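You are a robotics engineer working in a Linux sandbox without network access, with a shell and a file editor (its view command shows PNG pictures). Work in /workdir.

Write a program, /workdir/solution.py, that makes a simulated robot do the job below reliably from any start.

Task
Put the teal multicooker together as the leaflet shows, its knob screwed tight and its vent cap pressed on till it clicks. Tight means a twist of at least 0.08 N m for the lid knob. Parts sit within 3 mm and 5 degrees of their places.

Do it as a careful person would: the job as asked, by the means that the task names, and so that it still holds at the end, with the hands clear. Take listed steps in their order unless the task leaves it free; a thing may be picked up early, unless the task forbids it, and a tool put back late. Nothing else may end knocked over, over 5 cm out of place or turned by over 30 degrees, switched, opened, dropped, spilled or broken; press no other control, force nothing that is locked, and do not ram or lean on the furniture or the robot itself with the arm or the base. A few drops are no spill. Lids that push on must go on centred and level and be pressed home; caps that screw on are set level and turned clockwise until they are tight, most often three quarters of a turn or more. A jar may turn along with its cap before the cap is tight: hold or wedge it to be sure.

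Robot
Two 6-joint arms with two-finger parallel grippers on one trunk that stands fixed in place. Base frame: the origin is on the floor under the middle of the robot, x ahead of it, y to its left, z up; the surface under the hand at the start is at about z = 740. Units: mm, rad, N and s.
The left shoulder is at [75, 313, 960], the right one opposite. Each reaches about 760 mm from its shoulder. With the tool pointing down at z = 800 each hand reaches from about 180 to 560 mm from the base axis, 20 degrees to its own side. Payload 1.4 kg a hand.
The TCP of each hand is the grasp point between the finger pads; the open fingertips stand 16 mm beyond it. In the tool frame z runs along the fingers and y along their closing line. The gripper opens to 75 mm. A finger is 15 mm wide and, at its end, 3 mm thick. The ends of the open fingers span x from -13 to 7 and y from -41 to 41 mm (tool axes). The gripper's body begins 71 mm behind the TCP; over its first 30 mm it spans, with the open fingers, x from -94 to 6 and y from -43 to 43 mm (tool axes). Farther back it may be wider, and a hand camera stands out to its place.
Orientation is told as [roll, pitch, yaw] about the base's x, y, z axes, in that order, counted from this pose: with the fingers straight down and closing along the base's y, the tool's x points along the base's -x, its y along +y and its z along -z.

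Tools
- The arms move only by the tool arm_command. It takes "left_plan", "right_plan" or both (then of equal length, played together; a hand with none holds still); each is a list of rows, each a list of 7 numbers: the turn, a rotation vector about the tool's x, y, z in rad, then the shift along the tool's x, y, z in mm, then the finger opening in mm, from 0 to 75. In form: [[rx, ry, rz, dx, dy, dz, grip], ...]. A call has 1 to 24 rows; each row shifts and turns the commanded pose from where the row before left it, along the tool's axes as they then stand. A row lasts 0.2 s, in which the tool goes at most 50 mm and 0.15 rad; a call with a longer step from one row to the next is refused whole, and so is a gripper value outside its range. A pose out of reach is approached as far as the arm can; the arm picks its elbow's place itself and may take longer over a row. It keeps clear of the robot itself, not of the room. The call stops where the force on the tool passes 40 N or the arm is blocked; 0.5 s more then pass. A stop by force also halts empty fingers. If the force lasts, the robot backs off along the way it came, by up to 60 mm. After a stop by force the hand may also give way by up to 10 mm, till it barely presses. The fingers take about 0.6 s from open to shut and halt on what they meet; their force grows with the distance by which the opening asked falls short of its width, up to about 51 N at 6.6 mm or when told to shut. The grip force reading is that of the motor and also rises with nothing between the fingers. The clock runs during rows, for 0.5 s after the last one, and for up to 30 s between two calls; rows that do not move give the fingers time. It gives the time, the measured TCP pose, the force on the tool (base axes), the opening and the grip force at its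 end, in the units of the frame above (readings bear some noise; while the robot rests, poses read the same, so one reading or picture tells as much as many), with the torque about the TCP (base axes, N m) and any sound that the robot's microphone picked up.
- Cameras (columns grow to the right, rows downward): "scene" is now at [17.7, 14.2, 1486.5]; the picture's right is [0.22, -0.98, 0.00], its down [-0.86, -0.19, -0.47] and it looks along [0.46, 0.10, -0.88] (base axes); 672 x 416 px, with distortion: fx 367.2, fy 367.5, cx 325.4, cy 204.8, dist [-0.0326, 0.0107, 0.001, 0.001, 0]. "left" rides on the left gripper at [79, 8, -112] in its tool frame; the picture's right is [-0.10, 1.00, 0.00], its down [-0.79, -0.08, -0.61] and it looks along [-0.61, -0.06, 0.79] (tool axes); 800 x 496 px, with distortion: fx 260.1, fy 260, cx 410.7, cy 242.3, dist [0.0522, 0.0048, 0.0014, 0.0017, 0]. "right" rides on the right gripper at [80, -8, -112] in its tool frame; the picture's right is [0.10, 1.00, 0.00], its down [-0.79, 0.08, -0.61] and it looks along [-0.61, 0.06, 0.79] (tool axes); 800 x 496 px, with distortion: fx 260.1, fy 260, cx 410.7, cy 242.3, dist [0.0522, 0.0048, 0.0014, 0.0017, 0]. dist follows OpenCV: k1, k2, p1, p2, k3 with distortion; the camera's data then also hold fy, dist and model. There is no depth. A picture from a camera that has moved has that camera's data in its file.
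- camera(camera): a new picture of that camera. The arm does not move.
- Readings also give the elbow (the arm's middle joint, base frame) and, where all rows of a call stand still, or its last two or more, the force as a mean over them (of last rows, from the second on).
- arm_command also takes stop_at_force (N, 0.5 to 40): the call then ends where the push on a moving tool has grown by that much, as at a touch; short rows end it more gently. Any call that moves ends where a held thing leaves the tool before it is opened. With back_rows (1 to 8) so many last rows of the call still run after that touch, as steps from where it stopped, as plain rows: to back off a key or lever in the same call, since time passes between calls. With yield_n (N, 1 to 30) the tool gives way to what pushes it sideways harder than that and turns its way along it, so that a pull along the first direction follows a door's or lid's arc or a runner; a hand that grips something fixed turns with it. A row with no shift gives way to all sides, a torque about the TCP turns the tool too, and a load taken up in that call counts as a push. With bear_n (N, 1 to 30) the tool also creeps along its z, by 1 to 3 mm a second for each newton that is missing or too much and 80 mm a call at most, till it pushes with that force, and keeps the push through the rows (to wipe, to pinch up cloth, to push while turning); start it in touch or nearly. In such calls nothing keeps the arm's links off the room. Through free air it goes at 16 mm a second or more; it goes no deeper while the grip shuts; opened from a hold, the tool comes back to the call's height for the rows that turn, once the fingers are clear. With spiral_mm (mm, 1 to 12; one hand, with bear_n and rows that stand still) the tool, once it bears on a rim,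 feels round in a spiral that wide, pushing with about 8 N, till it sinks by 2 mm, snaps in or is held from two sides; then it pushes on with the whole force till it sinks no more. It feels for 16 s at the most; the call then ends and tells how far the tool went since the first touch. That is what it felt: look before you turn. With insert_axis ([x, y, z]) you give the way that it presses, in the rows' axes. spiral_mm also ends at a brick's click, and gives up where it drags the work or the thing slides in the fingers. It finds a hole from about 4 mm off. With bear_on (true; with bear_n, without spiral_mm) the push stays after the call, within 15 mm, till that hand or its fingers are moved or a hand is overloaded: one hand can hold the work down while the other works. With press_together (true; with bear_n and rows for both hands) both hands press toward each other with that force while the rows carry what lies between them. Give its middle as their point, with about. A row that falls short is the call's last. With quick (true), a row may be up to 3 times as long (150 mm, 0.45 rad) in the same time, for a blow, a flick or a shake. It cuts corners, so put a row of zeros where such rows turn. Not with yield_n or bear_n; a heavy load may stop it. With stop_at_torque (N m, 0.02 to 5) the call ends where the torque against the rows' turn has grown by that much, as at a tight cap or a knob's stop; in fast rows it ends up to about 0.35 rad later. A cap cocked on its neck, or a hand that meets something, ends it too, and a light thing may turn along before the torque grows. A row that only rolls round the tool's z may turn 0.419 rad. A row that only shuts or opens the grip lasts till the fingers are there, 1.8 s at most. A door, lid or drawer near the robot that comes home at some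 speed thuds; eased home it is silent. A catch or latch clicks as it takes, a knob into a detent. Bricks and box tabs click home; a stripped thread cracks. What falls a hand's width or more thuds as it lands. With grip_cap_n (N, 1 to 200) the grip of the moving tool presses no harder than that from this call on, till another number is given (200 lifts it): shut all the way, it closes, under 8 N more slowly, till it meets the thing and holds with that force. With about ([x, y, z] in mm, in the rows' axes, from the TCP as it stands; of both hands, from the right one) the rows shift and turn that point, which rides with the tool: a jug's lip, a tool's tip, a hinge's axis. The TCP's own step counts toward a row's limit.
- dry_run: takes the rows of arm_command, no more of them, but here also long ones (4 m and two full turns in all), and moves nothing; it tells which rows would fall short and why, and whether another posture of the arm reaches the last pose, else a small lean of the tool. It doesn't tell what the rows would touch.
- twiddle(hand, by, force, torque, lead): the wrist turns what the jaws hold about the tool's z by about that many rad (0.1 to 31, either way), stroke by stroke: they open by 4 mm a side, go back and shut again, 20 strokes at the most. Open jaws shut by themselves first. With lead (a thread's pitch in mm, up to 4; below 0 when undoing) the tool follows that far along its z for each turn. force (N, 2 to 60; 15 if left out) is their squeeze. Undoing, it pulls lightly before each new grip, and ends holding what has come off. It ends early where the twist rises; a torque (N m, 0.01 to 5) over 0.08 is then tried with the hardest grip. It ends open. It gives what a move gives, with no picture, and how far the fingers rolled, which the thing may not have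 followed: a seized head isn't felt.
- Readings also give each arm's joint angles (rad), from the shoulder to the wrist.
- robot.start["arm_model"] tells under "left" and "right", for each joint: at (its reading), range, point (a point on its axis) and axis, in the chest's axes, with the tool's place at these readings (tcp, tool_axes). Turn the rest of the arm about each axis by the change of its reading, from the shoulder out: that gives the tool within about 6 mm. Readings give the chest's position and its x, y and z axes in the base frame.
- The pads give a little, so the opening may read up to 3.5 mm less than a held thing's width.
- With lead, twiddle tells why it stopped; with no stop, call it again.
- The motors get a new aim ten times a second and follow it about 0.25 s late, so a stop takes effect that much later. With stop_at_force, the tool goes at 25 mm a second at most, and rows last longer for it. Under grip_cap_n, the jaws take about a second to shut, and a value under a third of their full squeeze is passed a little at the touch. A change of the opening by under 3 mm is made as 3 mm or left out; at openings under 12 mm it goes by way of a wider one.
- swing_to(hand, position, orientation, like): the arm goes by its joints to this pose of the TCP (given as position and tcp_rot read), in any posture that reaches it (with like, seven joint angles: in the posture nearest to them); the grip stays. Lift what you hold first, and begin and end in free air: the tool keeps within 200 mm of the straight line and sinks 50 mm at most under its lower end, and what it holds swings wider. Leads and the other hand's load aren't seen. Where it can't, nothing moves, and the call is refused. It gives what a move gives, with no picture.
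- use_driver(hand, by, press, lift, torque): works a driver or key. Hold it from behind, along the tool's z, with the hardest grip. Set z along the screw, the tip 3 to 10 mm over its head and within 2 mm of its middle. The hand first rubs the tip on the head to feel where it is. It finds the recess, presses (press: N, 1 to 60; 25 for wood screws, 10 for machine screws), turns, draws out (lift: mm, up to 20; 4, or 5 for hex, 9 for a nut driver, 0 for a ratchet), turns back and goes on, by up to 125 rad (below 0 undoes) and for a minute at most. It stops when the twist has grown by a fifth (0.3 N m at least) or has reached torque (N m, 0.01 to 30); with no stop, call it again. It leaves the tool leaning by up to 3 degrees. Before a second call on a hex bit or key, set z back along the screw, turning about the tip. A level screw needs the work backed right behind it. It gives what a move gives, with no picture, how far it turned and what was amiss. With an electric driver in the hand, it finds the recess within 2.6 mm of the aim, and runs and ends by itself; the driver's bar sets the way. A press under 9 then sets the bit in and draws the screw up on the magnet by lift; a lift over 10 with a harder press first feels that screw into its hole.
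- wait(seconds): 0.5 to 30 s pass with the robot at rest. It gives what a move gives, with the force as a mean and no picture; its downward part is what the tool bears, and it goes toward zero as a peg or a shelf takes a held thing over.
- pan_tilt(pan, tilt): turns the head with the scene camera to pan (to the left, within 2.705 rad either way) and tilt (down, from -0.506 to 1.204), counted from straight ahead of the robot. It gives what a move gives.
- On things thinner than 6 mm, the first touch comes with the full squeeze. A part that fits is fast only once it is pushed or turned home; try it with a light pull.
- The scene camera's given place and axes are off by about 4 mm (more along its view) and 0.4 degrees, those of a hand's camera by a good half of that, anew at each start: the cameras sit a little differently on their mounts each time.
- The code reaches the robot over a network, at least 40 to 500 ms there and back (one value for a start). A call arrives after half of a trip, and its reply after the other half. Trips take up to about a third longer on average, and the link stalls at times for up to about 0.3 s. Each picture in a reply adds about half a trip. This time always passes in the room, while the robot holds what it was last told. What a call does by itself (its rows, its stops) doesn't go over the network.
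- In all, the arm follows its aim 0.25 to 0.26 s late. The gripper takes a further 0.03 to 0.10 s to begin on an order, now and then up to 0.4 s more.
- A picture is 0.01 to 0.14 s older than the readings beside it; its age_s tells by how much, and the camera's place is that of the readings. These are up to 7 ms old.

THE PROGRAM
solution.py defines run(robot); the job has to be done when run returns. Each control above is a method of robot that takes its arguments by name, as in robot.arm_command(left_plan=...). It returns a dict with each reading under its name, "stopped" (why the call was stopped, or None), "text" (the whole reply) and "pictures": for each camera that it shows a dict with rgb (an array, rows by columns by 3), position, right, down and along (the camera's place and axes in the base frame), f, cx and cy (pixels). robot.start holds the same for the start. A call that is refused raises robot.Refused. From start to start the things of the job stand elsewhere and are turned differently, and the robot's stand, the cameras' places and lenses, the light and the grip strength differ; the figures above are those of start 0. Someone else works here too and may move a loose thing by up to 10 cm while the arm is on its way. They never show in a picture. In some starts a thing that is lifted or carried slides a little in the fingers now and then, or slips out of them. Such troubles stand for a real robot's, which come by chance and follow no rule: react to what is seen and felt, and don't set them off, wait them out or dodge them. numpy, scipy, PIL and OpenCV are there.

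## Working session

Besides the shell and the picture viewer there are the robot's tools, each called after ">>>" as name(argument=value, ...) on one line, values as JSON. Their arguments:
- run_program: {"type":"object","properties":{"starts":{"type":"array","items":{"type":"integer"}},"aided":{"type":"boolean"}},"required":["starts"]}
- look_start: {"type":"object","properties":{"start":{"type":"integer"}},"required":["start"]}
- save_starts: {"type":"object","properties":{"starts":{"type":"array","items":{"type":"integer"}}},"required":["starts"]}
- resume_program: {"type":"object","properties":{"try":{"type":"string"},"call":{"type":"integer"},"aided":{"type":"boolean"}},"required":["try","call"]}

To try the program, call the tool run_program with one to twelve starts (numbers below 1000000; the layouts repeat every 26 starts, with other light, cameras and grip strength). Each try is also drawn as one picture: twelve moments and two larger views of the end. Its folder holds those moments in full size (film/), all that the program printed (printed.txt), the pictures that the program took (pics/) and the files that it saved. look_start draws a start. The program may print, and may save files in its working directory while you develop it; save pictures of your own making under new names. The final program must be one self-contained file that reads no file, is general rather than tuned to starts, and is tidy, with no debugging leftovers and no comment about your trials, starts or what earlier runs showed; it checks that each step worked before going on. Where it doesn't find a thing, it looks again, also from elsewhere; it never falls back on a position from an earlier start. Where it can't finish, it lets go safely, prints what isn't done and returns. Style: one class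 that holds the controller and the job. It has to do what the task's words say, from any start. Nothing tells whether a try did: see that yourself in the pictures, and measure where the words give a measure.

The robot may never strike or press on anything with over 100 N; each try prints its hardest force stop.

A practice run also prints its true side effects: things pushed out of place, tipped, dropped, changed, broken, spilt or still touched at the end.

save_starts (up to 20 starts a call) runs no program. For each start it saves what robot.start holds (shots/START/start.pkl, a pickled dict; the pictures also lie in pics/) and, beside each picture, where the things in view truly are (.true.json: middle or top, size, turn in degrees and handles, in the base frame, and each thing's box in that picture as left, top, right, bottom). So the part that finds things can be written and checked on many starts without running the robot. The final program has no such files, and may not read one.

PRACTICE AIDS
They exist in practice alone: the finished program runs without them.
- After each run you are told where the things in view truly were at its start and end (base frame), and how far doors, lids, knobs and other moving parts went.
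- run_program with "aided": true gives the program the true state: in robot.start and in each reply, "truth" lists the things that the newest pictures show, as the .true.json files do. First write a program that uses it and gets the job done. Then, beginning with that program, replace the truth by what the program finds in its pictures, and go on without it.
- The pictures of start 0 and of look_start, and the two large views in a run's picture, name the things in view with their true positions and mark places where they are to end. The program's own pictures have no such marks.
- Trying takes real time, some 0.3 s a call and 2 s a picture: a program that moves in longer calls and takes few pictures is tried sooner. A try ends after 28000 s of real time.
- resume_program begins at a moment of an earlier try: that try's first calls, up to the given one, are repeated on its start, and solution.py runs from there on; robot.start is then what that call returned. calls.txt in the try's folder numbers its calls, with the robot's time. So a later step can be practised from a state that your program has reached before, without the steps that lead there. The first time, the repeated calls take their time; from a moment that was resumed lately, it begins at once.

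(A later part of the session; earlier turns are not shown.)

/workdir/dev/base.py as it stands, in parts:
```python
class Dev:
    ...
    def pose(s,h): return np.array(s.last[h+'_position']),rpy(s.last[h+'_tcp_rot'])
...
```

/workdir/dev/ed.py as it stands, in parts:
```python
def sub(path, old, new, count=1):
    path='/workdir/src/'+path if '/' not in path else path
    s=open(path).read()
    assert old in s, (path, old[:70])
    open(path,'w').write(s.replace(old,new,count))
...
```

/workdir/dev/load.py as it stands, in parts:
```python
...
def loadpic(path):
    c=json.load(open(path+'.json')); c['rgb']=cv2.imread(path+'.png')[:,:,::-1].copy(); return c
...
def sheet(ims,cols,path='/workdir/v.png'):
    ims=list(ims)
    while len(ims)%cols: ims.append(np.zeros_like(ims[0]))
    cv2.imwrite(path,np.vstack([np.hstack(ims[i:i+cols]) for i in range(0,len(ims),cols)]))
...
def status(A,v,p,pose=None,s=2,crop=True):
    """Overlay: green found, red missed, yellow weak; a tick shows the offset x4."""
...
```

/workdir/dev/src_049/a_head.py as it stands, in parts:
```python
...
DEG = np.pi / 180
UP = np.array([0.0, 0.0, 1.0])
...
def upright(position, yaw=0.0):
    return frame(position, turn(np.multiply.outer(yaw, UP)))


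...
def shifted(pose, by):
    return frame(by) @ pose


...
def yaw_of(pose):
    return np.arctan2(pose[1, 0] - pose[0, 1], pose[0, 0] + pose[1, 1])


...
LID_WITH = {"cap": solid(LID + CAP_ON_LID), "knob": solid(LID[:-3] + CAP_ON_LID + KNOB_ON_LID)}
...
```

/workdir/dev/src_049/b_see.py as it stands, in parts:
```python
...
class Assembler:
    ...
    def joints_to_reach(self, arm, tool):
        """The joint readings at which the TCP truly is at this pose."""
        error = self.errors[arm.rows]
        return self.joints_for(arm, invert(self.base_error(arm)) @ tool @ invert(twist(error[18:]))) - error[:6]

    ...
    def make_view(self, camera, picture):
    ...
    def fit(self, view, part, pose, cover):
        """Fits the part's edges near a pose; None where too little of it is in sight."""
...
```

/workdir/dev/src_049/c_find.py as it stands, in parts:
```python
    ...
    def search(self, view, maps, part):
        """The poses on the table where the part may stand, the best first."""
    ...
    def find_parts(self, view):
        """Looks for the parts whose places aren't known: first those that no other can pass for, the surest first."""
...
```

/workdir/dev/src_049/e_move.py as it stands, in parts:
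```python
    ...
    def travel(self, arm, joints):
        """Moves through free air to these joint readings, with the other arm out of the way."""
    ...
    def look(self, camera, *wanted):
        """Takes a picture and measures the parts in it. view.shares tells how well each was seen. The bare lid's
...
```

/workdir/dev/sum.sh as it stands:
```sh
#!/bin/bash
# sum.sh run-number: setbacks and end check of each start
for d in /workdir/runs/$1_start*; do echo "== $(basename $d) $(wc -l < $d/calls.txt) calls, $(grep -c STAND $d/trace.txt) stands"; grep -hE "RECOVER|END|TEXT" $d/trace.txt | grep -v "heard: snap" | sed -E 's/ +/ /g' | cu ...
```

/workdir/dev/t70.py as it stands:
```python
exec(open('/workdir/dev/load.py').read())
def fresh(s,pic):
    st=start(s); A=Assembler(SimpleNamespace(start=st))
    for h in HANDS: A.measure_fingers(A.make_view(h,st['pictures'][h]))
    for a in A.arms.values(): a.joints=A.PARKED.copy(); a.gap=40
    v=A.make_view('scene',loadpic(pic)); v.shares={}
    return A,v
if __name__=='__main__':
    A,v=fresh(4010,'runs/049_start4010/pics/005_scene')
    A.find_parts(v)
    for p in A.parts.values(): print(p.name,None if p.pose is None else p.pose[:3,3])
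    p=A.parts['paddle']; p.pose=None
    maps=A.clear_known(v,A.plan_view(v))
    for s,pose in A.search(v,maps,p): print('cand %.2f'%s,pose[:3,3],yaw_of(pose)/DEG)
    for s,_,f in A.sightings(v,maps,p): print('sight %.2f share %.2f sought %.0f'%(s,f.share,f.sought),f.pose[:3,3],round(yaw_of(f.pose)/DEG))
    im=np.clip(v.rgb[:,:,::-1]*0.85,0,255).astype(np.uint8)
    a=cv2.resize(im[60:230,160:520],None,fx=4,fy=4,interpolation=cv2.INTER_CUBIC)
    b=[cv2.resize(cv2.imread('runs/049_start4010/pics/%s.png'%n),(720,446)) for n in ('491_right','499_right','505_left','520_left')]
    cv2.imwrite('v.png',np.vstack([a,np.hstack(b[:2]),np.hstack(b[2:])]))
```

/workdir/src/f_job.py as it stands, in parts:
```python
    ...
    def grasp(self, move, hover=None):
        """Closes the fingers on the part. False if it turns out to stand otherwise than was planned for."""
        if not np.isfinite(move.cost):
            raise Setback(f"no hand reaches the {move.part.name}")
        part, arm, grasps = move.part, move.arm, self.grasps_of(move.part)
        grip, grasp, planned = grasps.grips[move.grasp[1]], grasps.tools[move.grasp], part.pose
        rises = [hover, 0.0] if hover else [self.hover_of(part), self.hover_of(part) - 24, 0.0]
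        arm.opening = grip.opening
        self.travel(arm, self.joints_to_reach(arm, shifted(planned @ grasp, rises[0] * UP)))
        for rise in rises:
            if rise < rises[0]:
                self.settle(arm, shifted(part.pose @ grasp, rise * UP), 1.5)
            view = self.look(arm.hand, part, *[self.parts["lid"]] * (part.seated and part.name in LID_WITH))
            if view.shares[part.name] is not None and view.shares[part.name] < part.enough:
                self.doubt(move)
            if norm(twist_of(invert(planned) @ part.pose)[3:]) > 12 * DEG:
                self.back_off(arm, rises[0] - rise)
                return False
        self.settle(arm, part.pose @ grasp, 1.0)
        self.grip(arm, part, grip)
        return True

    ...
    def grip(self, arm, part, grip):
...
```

View /workdir/v.png

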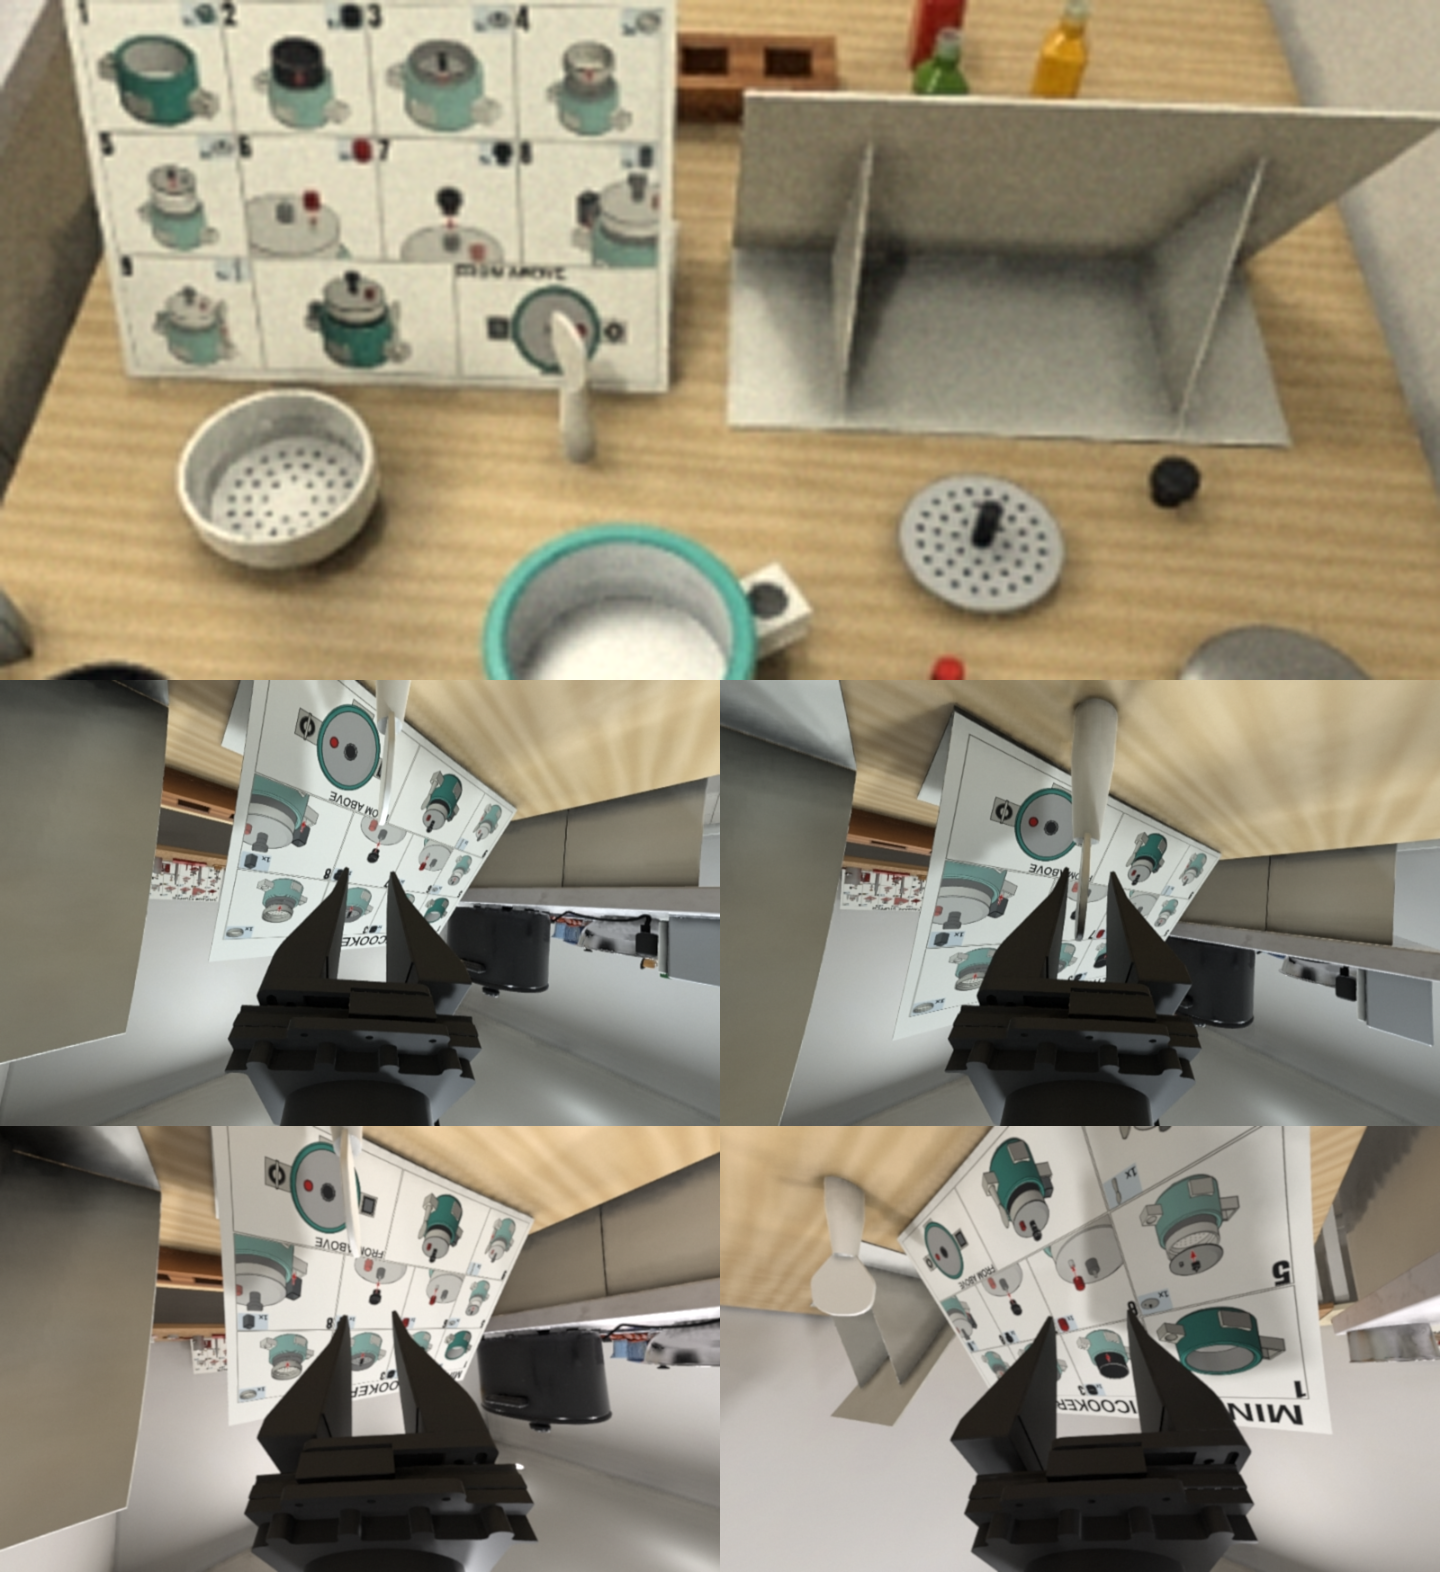

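```bash
cd /workdir; cat > dev/t71.py <<'E'
__name__='x'
exec(open('/workdir/dev/t70.py').read())
A,v=fresh(4010,'runs/049_start4010/pics/005_scene'); A.find_parts(v)
p=A.parts['paddle']
for q in A.parts.values():
    if q is not p: q.pose=None
ims=[]
for n in ('491_right','494_right','499_right','505_left','510_right','515_right'):
    cam=n.split('_')[1]; arm=A.arms[cam]; arm.gap=26 if n[:2]!='51' else 44
    v=A.make_view(cam,loadpic('runs/049_start4010/pics/'+n)); v.shares={}
    T=upright((619.5,99.3,740),126*DEG)
    cover=np.diag([10,10,8,3*DEG,3*DEG,5*DEG])**2
    p.pose=T
    fits=[f for f in (A.fit(v,p,T,cover) for _ in range(40)) if f]
    f=max(fits,key=lambda f:f.support)
    small=np.diag([1,1,1,.5*DEG,.5*DEG,2*DEG])**2
    g=A.fit(v,p,f.pose,small)
    print(n,'best share %.2f sought %.0f'%(f.share,f.sought),f.pose[:3,3],round(yaw_of(f.pose)/DEG),'refit',g and round(g.share,2),np.round(sorted([x.share for x in fits])[::5],2)*100)
    p.pose=f.pose
    ims.append(status(A,v,p,s=2))
sheet([cv2.resize(i,None,fx=.75,fy=.75,interpolation=cv2.INTER_AREA) for i in ims],3)
E
python3 dev/t71.py
```

```text
491_right best share 0.48 sought 80 [626.9 101.3 747. ] 132 refit 0.47 [25. 38. 39. 41. 42. 43. 43. 45.]
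494_right best share 0.64 sought 136 [604.9 113.9 756.7] 127 refit 0.64 [30. 37. 40. 49. 55. 58. 58. 58.]
499_right best share 0.70 sought 166 [611.  114.7 760.1] 124 refit 0.69 [43. 51. 56. 63. 64. 65. 68. 69.]Traceback (most recent call last):
  File "/workdir/dev/t71.py", line 15, in <module>
    f=max(fits,key=lambda f:f.support)
ValueError: max() iterable argument is empty
```

View /workdir/v.png

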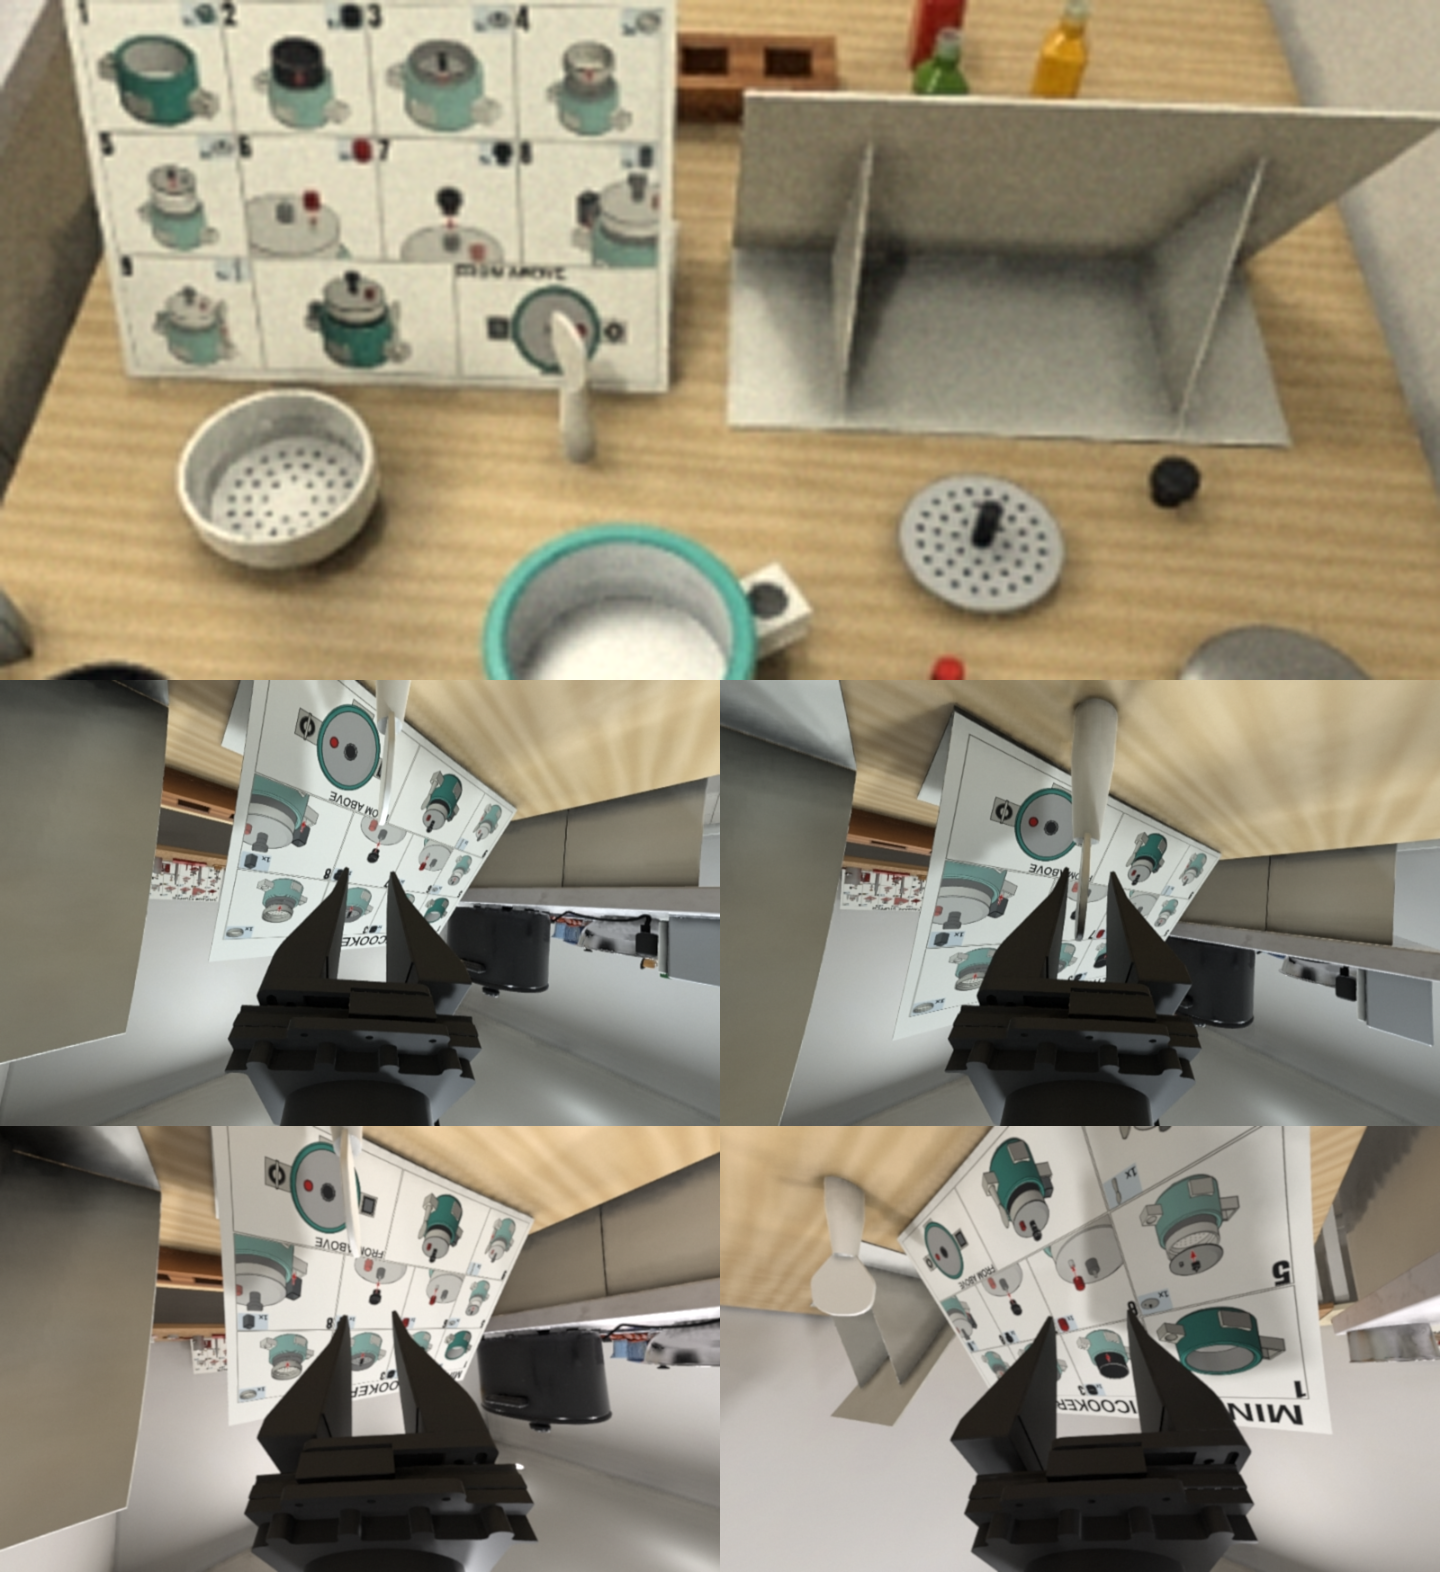

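```bash
cd /workdir; python3 - <<'E'
exec(open('dev/ed.py').read())
sub('src/f_job.py','''        arm.opening = grip.opening
        self.travel(arm, self.joints_to_reach(arm, shifted(planned @ grasp, rises[0] * UP)))
''','''        wanted = [part, self.parts["lid"]] if part.seated and part.name in LID_WITH else [part]
        arm.opening = grip.opening
        self.travel(arm, self.joints_to_reach(arm, shifted(planned @ grasp, rises[0] * UP)))
''')
sub('src/f_job.py','''            view = self.look(arm.hand, part, *[self.parts["lid"]] * (part.seated and part.name in LID_WITH))
''','''            view = self.look(arm.hand, *wanted)
''')
E
diff -r src dev/src_049; ./mk.sh dev/rec.py dev/dbg.py dev/p10.py
```

```text
diff -r src/f_job.py dev/src_049/f_job.py
49d48
<         wanted = [part, self.parts["lid"]] if part.seated and part.name in LID_WITH else [part]
55c54
<             view = self.look(arm.hand, *wanted)
---
>             view = self.look(arm.hand, part, *[self.parts["lid"]] * (part.seated and part.name in LID_WITH))
2124 solution.py
```

>>> run_program(starts=[4010,4006,4036], aided=true)

```text
start 4010: the program ran to its end; ended at 801 s after 502 calls; force stops 0; side effects: none; picture: runs/051_start4010/film.png
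truly, at the start (base frame, mm): mini multicooker middle [396.0, 50.0, 792.0], turned -58.0 degrees; inner pot middle [310.0, 351.0, 782.0], turned -176.0 degrees; steam rack middle [538.0, -189.0, 765.0], turned -101.0 degrees; steamer basket middle [557.0, 305.0, 763.0], turned 92.0 degrees; steel lid middle [410.0, -375.0, 763.0], turned -128.0 degrees; drip cup middle [428.0, 472.0, 766.0], turned -67.0 degrees; rice paddle middle [613.0, 99.0, 807.0], turned 126.0 degrees; vent cap middle [432.0, -159.0, 749.0], turned 140.0 degrees; lid knob middle [590.0, -329.0, 755.0], turned 128.0 degrees; rice cooker cord middle [604.0, 688.0, 922.0]
truly, at the end (base frame, mm): mini multicooker middle [327.0, -80.0, 792.0], turned -75.0 degrees; inner pot middle [328.0, -80.0, 822.0], turned 45.0 degrees; steamer basket middle [329.0, -79.0, 870.0], turned 15.0 degrees; steel lid middle [329.0, -79.0, 909.0], turned -75.0 degrees; drip cup middle [302.0, 21.0, 801.0], turned -165.0 degrees; rice paddle middle [357.0, -179.0, 842.0], turned 107.0 degrees; vent cap middle [340.0, -120.0, 913.0], turned -174.0 degrees; lid knob middle [329.0, -79.0, 935.0], turned 171.0 degrees
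Setback: the paddle isn't where it was.
The multicooker is together.

start 4006: the program ran to its end; ended at 762 s after 516 calls; force stops 0; side effects: none; picture: runs/051_start4006/film.png
truly, at the start (base frame, mm): mini multicooker middle [387.0, 113.0, 792.0], turned 103.0 degrees; inner pot middle [364.0, 380.0, 782.0], turned -87.0 degrees; steam rack middle [581.0, 27.0, 765.0], turned -179.0 degrees; steamer basket middle [573.0, 352.0, 763.0], turned -89.0 degrees; steel lid middle [354.0, -171.0, 763.0], turned -17.0 degrees; drip cup middle [504.0, 500.0, 766.0], turned -60.0 degrees; rice paddle middle [363.0, 546.0, 807.0], turned 37.0 degrees; vent cap middle [508.0, -81.0, 749.0], turned 34.0 degrees; lid knob middle [550.0, -196.0, 755.0], turned -1.0 degrees
truly, at the end (base frame, mm): mini multicooker middle [387.0, 113.0, 792.0], turned 103.0 degrees; inner pot middle [385.0, 111.0, 822.0], turned -150.0 degrees; steamer basket middle [384.0, 112.0, 870.0], turned -134.0 degrees; steel lid middle [383.0, 113.0, 909.0], turned 104.0 degrees; drip cup middle [409.0, 12.0, 801.0], turned -77.0 degrees; rice paddle middle [361.0, 214.0, 842.0], turned 104.0 degrees; vent cap middle [373.0, 155.0, 913.0], turned 60.0 degrees; lid knob middle [383.0, 113.0, 935.0], turned 27.0 degrees
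The multicooker is together.

start 4036: the program ran to its end; ended at 832 s after 545 calls; force stops 0; side effects: none; picture: runs/051_start4036/film.png
truly, at the start (base frame, mm): mini multicooker middle [396.0, 50.0, 792.0], turned -58.0 degrees; inner pot middle [310.0, 351.0, 782.0], turned -176.0 degrees; steam rack middle [538.0, -189.0, 765.0], turned -101.0 degrees; steamer basket middle [557.0, 305.0, 763.0], turned 92.0 degrees; steel lid middle [410.0, -375.0, 763.0], turned -128.0 degrees; drip cup middle [428.0, 472.0, 766.0], turned -67.0 degrees; rice paddle middle [613.0, 99.0, 807.0], turned 126.0 degrees; vent cap middle [432.0, -159.0, 749.0], turned 140.0 degrees; lid knob middle [590.0, -329.0, 755.0], turned 128.0 degrees; rice cooker cord middle [604.0, 688.0, 922.0]
truly, at the end (base frame, mm): mini multicooker middle [395.0, 50.0, 792.0], turned -58.0 degrees; inner pot middle [396.0, 52.0, 822.0], turned 62.0 degrees; steamer basket middle [397.0, 51.0, 870.0], turned 2.0 degrees; steel lid middle [398.0, 52.0, 909.0], turned -59.0 degrees; drip cup middle [344.0, 140.0, 801.0], turned -148.0 degrees; rice paddle middle [452.0, -37.0, 842.0], turned 121.0 degrees; vent cap middle [421.0, 15.0, 913.0], turned 157.0 degrees; lid knob middle [398.0, 52.0, 935.0], turned 175.0 degrees
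The multicooker is together.
```

```bash
cd /workdir; dev/sum.sh 051 200; for s in 4010 4036; do echo == $s; awk '/TAKE paddle/{p=1} p{print}' runs/051_start$s/trace.txt | grep -v "slide\|FRONT" | cut -c1-230 | head -32; done; ls runs | tail -8
```

```text
== 051_start4006 516 calls, 1 stands
516 END pot[1.5 +0] rac[0.8 +1] bas[0.7 +0] lid[1.7 +0 y+0] cap[2.0 +0] kno[1.7 +0] cup[1.4 +0 y+0] pad[0.3 +0 y+1]
== 051_start4010 502 calls, 1 stands
455 RECOVER Setback: the paddle isn't where it was.
502 END pot[1.6 +0] rac[1.5 +1] bas[0.5 +0] lid[0.5 +0 y+0] cap[1.1 +0] kno[0.5 +0] cup[0.5 +0 y+0] pad[1.0 +0 y+1]
== 051_start4036 545 calls, 0 stands
545 END pot[1.3 +0] rac[1.7 +1] bas[0.3 +0] lid[1.1 +0 y+0] cap[1.1 +0] kno[1.1 +0] cup[2.0 +0 y+0] pad[0.3 +0 y+0]
== 4010
446 TAKE paddle right cost 11.2 heading 270 kind 0 tilt 51 spot None yaw 180 t 140
447   travel right [ 65.  104.9  69.6  43.5 153.8   2.7] bias [ 1.1 -7.8  0.1 11.  -4.2  8.5]
448 look right pad0.65  | paddle [607.6 104.1 740. ]  ERR [-5.4  5.1  0.3] ttilt 0 dyaw 3
452 look right pad0.55  | paddle [608.8 103.6 740. ]  ERR [-4.2  4.6  0.3] ttilt 0 dyaw 3
455 look right pad0.54  | paddle [608.8 103.6 740. ]  ERR [-4.2  4.6  0.3] ttilt 0 dyaw 3
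455 FORGET paddle
455 RECOVER Setback: the paddle isn't where it was.
458 look scene coo0.77 lid0.90 pot1.00 bas1.00 cup0.98 
458 FOUND scene paddle [609.4 103.2 740. ] yaw 119 share 0.81 [613.0, 99.0, 807.0]
458 TAKE paddle right cost 13.5 heading 270 kind 0 tilt 51 spot None yaw 180 t 144
459   travel right [ 67.5 107.7  64.3  46.7 142.   12.2] bias [ -1.8   5.5 -13.6  14.3  -0.1   4.8]
460 look right pad0.75  | paddle [609.9 103.1 740. ]  ERR [-3.1  4.1  0.4] ttilt 0 dyaw -1
466 look right pad0.59  | paddle [609.8 102.1 740. ]  ERR [-3.2  3.1  0.4] ttilt 0 dyaw -2
469 look right pad0.60  | paddle [609.3 101.7 740. ]  ERR [-3.7  2.7  0.4] ttilt 0 dyaw -2
472   fingers 0 3.0
473 look right pad0.50  | paddle [609.7 102.  740.5]  inhand [79.2  0.6 73.1] [-0.2  0.1  0. ] ERR [-3.2  2.8 -0.1] ttilt 0 dyaw -2
476 look right pad0.65  | paddle [606.5  99.4 758.6]  inhand [80.2  0.4 71.8] [-0.2  0.7  0. ] ERR [-4.4  1.9  0.9] ttilt 1 dyaw -2
476 INSERT paddle
478   travel right [ 40.7 -49.3 261.2   2.8 146.6   8.1] bias [  5.8 -18.9   0.2   4.3  -7.9   9.1]
479 look right coo0.83 pad0.89 lid0.48 bas0.88  | paddle [ 360.  -188.5  825.7] off [  8.3 -12.5  51. ] tilt 0.6 yaw 0.7 inhand [80.7  0.3 70.6] [-0.2  1.8  0. ] ERR [-5.6  3.1  1. ] ttilt 2 dyaw -1 | cooker [324.4 -75.7 740. ]  E
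481 look right coo0.76 pad0.83 lid0.59 bas0.92  | paddle [ 352.4 -176.5  809.8] off [ 0.8 -0.4 35.1] tilt 0.6 yaw 0.3 inhand [80.8  0.2 69.9] [-0.2  1.9  0.1] ERR [-6.2  3.2  1.1] ttilt 2 dyaw -2 | cooker [324.4 -75.7 740. ]  ERR 
488   WIGGLED 1 off [-4.7 -2.5 16.8] tilt 1.4 yaw -0.2
492 look right coo0.77 pad0.77 pot0.81 lid0.56 bas0.82  | paddle [ 353.3 -176.   776.6] off [1.8 0.3 1.9] tilt 0.4 yaw 0.7 inhand [81.   0.1 69.9] [-0.1  1.8  0.1] ERR [-4.1  3.2  0.9] ttilt 0 dyaw -1 | cooker [324.4 -75.9 740. ] 
492 LETGO
494   fingers 18 18.0
496 look right coo0.71 lid0.59 pad0.72 bas0.95  | cooker [324.4 -75.8 740. ]  ERR [-5.2  3.5  2.4] ttilt 0 dyaw 0 | paddle [ 353.4 -175.3  774.8] off [2.  0.9 0.1] tilt 0.1 yaw 1.4 ERR [-3.6  3.8  0.1] ttilt 0 dyaw -1
498 look scene coo0.75 lid0.88 pot1.00 bas1.00 pad0.97 cup0.98 
499 look scene coo0.72 lid0.88 pot1.00 bas1.00 pad0.97 cup0.91 
500 look scene coo0.72 lid0.88 pot1.00 bas1.00 pad0.97 cup0.99 
501 look scene coo0.74 lid0.88 pot1.00 bas1.00 pad0.97 cup0.98 
501 CENTRED lid True [0.3 0.2] true [-0.4  0.4] [-1.4 -0.6]
502 END pot[1.6 +0] rac[1.5 +1] bas[0.5 +0] lid[0.5 +0 y+0] cap[1.1 +0] kno[0.5 +0] cup[0.5 +0 y+0] pad[1.0 +0 y+1]
== 4036
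496 TAKE paddle right cost 18.1 heading 285 kind 2 tilt 60 spot None yaw 180 t 114
497   travel right [ 59.4  90.2 104.4   9.2 180.5 -13.6] bias [-6.5  1.   0.6 -4.2 10.4 -3.9]
498 look right pad0.78  | paddle [606.5 105.9 740. ]  ERR [-6.5  6.9  0.3] ttilt 0 dyaw 0
501 look right pad0.74  | paddle [606.7 106.1 740. ]  ERR [-6.3  7.1  0.3] ttilt 0 dyaw 0
504 look right pad0.77  | paddle [606.6 106.  740. ]  ERR [-6.4  7.   0.3] ttilt 0 dyaw 0
505   fingers 0 3.1
506 look right pad0.64  | paddle [606.9 105.4 739.4]  inhand [97.7 -0.3 64.8] [-13.1  -0.   -7.6] ERR [-6.2  6.4 -1.2] ttilt 0 dyaw 0
510 look right pad0.78  | paddle [604.1 102.9 759.5]  inhand [99.4 -0.4 62.7] [-14.1   1.3  -8.4] ERR [-7.1  5.7  0.9] ttilt 0 dyaw 2
510 INSERT paddle
511   travel right [ 61.    8.8 225.1 -34.3 148.3   6.2] bias [ -2.1  -6.2   4.6 -15.1   2.4   4.7]
512 look right coo0.79 pad0.72 lid0.64 bas0.73  | paddle [455.2 -38.9 830.4] off [ 9.5 -7.9 55.7] tilt 0.9 yaw 0.4 inhand [97.8 -0.4 61.5] [-14.3   1.4  -8.5] ERR [-8.8  5.7  1.7] ttilt 3 dyaw 2 | cooker [391.3  57.6 740. ]  ERR [
514 look right coo0.77 pad0.78 lid0.64 bas0.88  | paddle [447.1 -30.3 810.8] off [ 1.5  0.7 36.1] tilt 0.5 yaw -0.1 inhand [97.6 -0.4 61.4] [-14.2   1.2  -8.6] ERR [-8.4  5.3  2.2] ttilt 2 dyaw 1 | cooker [391.2  57.5 740. ]  ERR 
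530   WIGGLED 2 off [-4.7 -4.6 11.3] tilt 1.8 yaw -0.3
535 look right coo0.90 pad0.84 lid0.68 bas0.80  | paddle [443.4 -32.3 777.5] off [-2.3 -1.   2.8] tilt 0.3 yaw 0.4 inhand [97.6 -0.5 61.4] [-14.2   1.2  -8.6] ERR [-7.8  4.9  1.9] ttilt 1 dyaw 1 | cooker [391.2  57.3 740. ]  ERR [
535 LETGO
537   fingers 18 18.1
539 look right coo0.95 lid0.64 pad0.81 bas0.72  | cooker [391.4  57.2 740. ]  ERR [-5.8  5.8  2.4] ttilt 0 dyaw -0 | paddle [445.6 -30.6 774.7] off [-0.2  0.8  0. ] tilt 0.0 yaw 0.2 ERR [-6.4  6.4  0.1] ttilt 0 dyaw 1
541 look scene coo0.71 lid0.89 pot1.00 bas0.79 pad0.97 cup0.91 
542 look scene coo0.70 lid0.89 pot1.00 bas0.81 pad0.97 cup0.91 
543 look scene coo0.72 lid0.88 pot1.00 bas0.77 pad0.97 cup0.84 
544 look scene coo0.70 lid0.89 pot1.00 bas0.79 pad0.98 cup0.84 
544 CENTRED lid True [1.2 0.9] true [0.9 0.7] [-1.1  0.7]
545 END pot[1.3 +0] rac[1.7 +1] bas[0.3 +0] lid[1.1 +0 y+0] cap[1.1 +0] kno[1.1 +0] cup[2.0 +0 y+0] pad[0.3 +0 y+0]
049_start4008
049_start4009
049_start4010
049_start4011
049_start4012
051_start4006
051_start4010
051_start4036
```

```bash
cd /workdir; python3 - <<'E'
import glob,re,os
# shares of the paddle in the looks of each grasp, over the traced runs
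for f in sorted(glob.glob('runs/0[345]*_start*/trace.txt')):
    r=int(f[5:8])
    if r<36: continue
    s=int(f.split('start')[1].split('/')[0]); cur=None; out=[]
    for l in open(f):
        m=re.search(r'TAKE (\w+) (\w+).*kind (\d) tilt (-?\d+)',l)
        if m:
            cur=[m.group(2)[0],'k'+m.group(3),'t'+m.group(4)] if m.group(1)=='paddle' else None
            if cur: out.append(cur)
        elif cur is not None:
            m=re.search(r' look (left|right) .*?pad([0-9.]+)',l)
            if m: cur.append(m.group(2))
            elif ' look left' in l or ' look right' in l: cur.append('-')
            if 'fingers 0' in l: cur=None
            elif 'RECOVER' in l: cur.append('FAIL'); cur=None
    lo=min([float(x) for c in out for x in c[3:] if x[0] in '01']+[1])
    if lo<0.62: print(f[5:19],s%26,' | '.join(' '.join(c) for c in out))
E
```

```text
039_start224/t 16 l k0 t32 0.73 | l k2 t40 0.57 0.64 0.74
044_start263/t 3 l k0 t32 0.76 | l k0 t32 0.64 0.55 FAIL | l k0 t46 0.72 | l k0 t46 0.74 0.74 0.60
044_start268/t 8 l k0 t60 0.58 0.39 FAIL | l k0 t60 0.47 0.39 FAIL | l k0 t32 0.80 | l k0 t0 0.86 0.87 0.84 | l k0 t32 0.85 0.83 0.82
047_start315/t 3 l k0 t32 0.63 | l k0 t32 0.65 0.52 FAIL | l k0 t46 0.70 | l k0 t46 0.64 0.66 0.59
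047_start322/t 10 l k0 t24 0.66 0.52 FAIL | l k0 t24 0.66 0.62 0.65
051_start4010/ 6 r k0 t51 0.65 0.55 0.54 FAIL | r k0 t51 0.75 0.59 0.60
```

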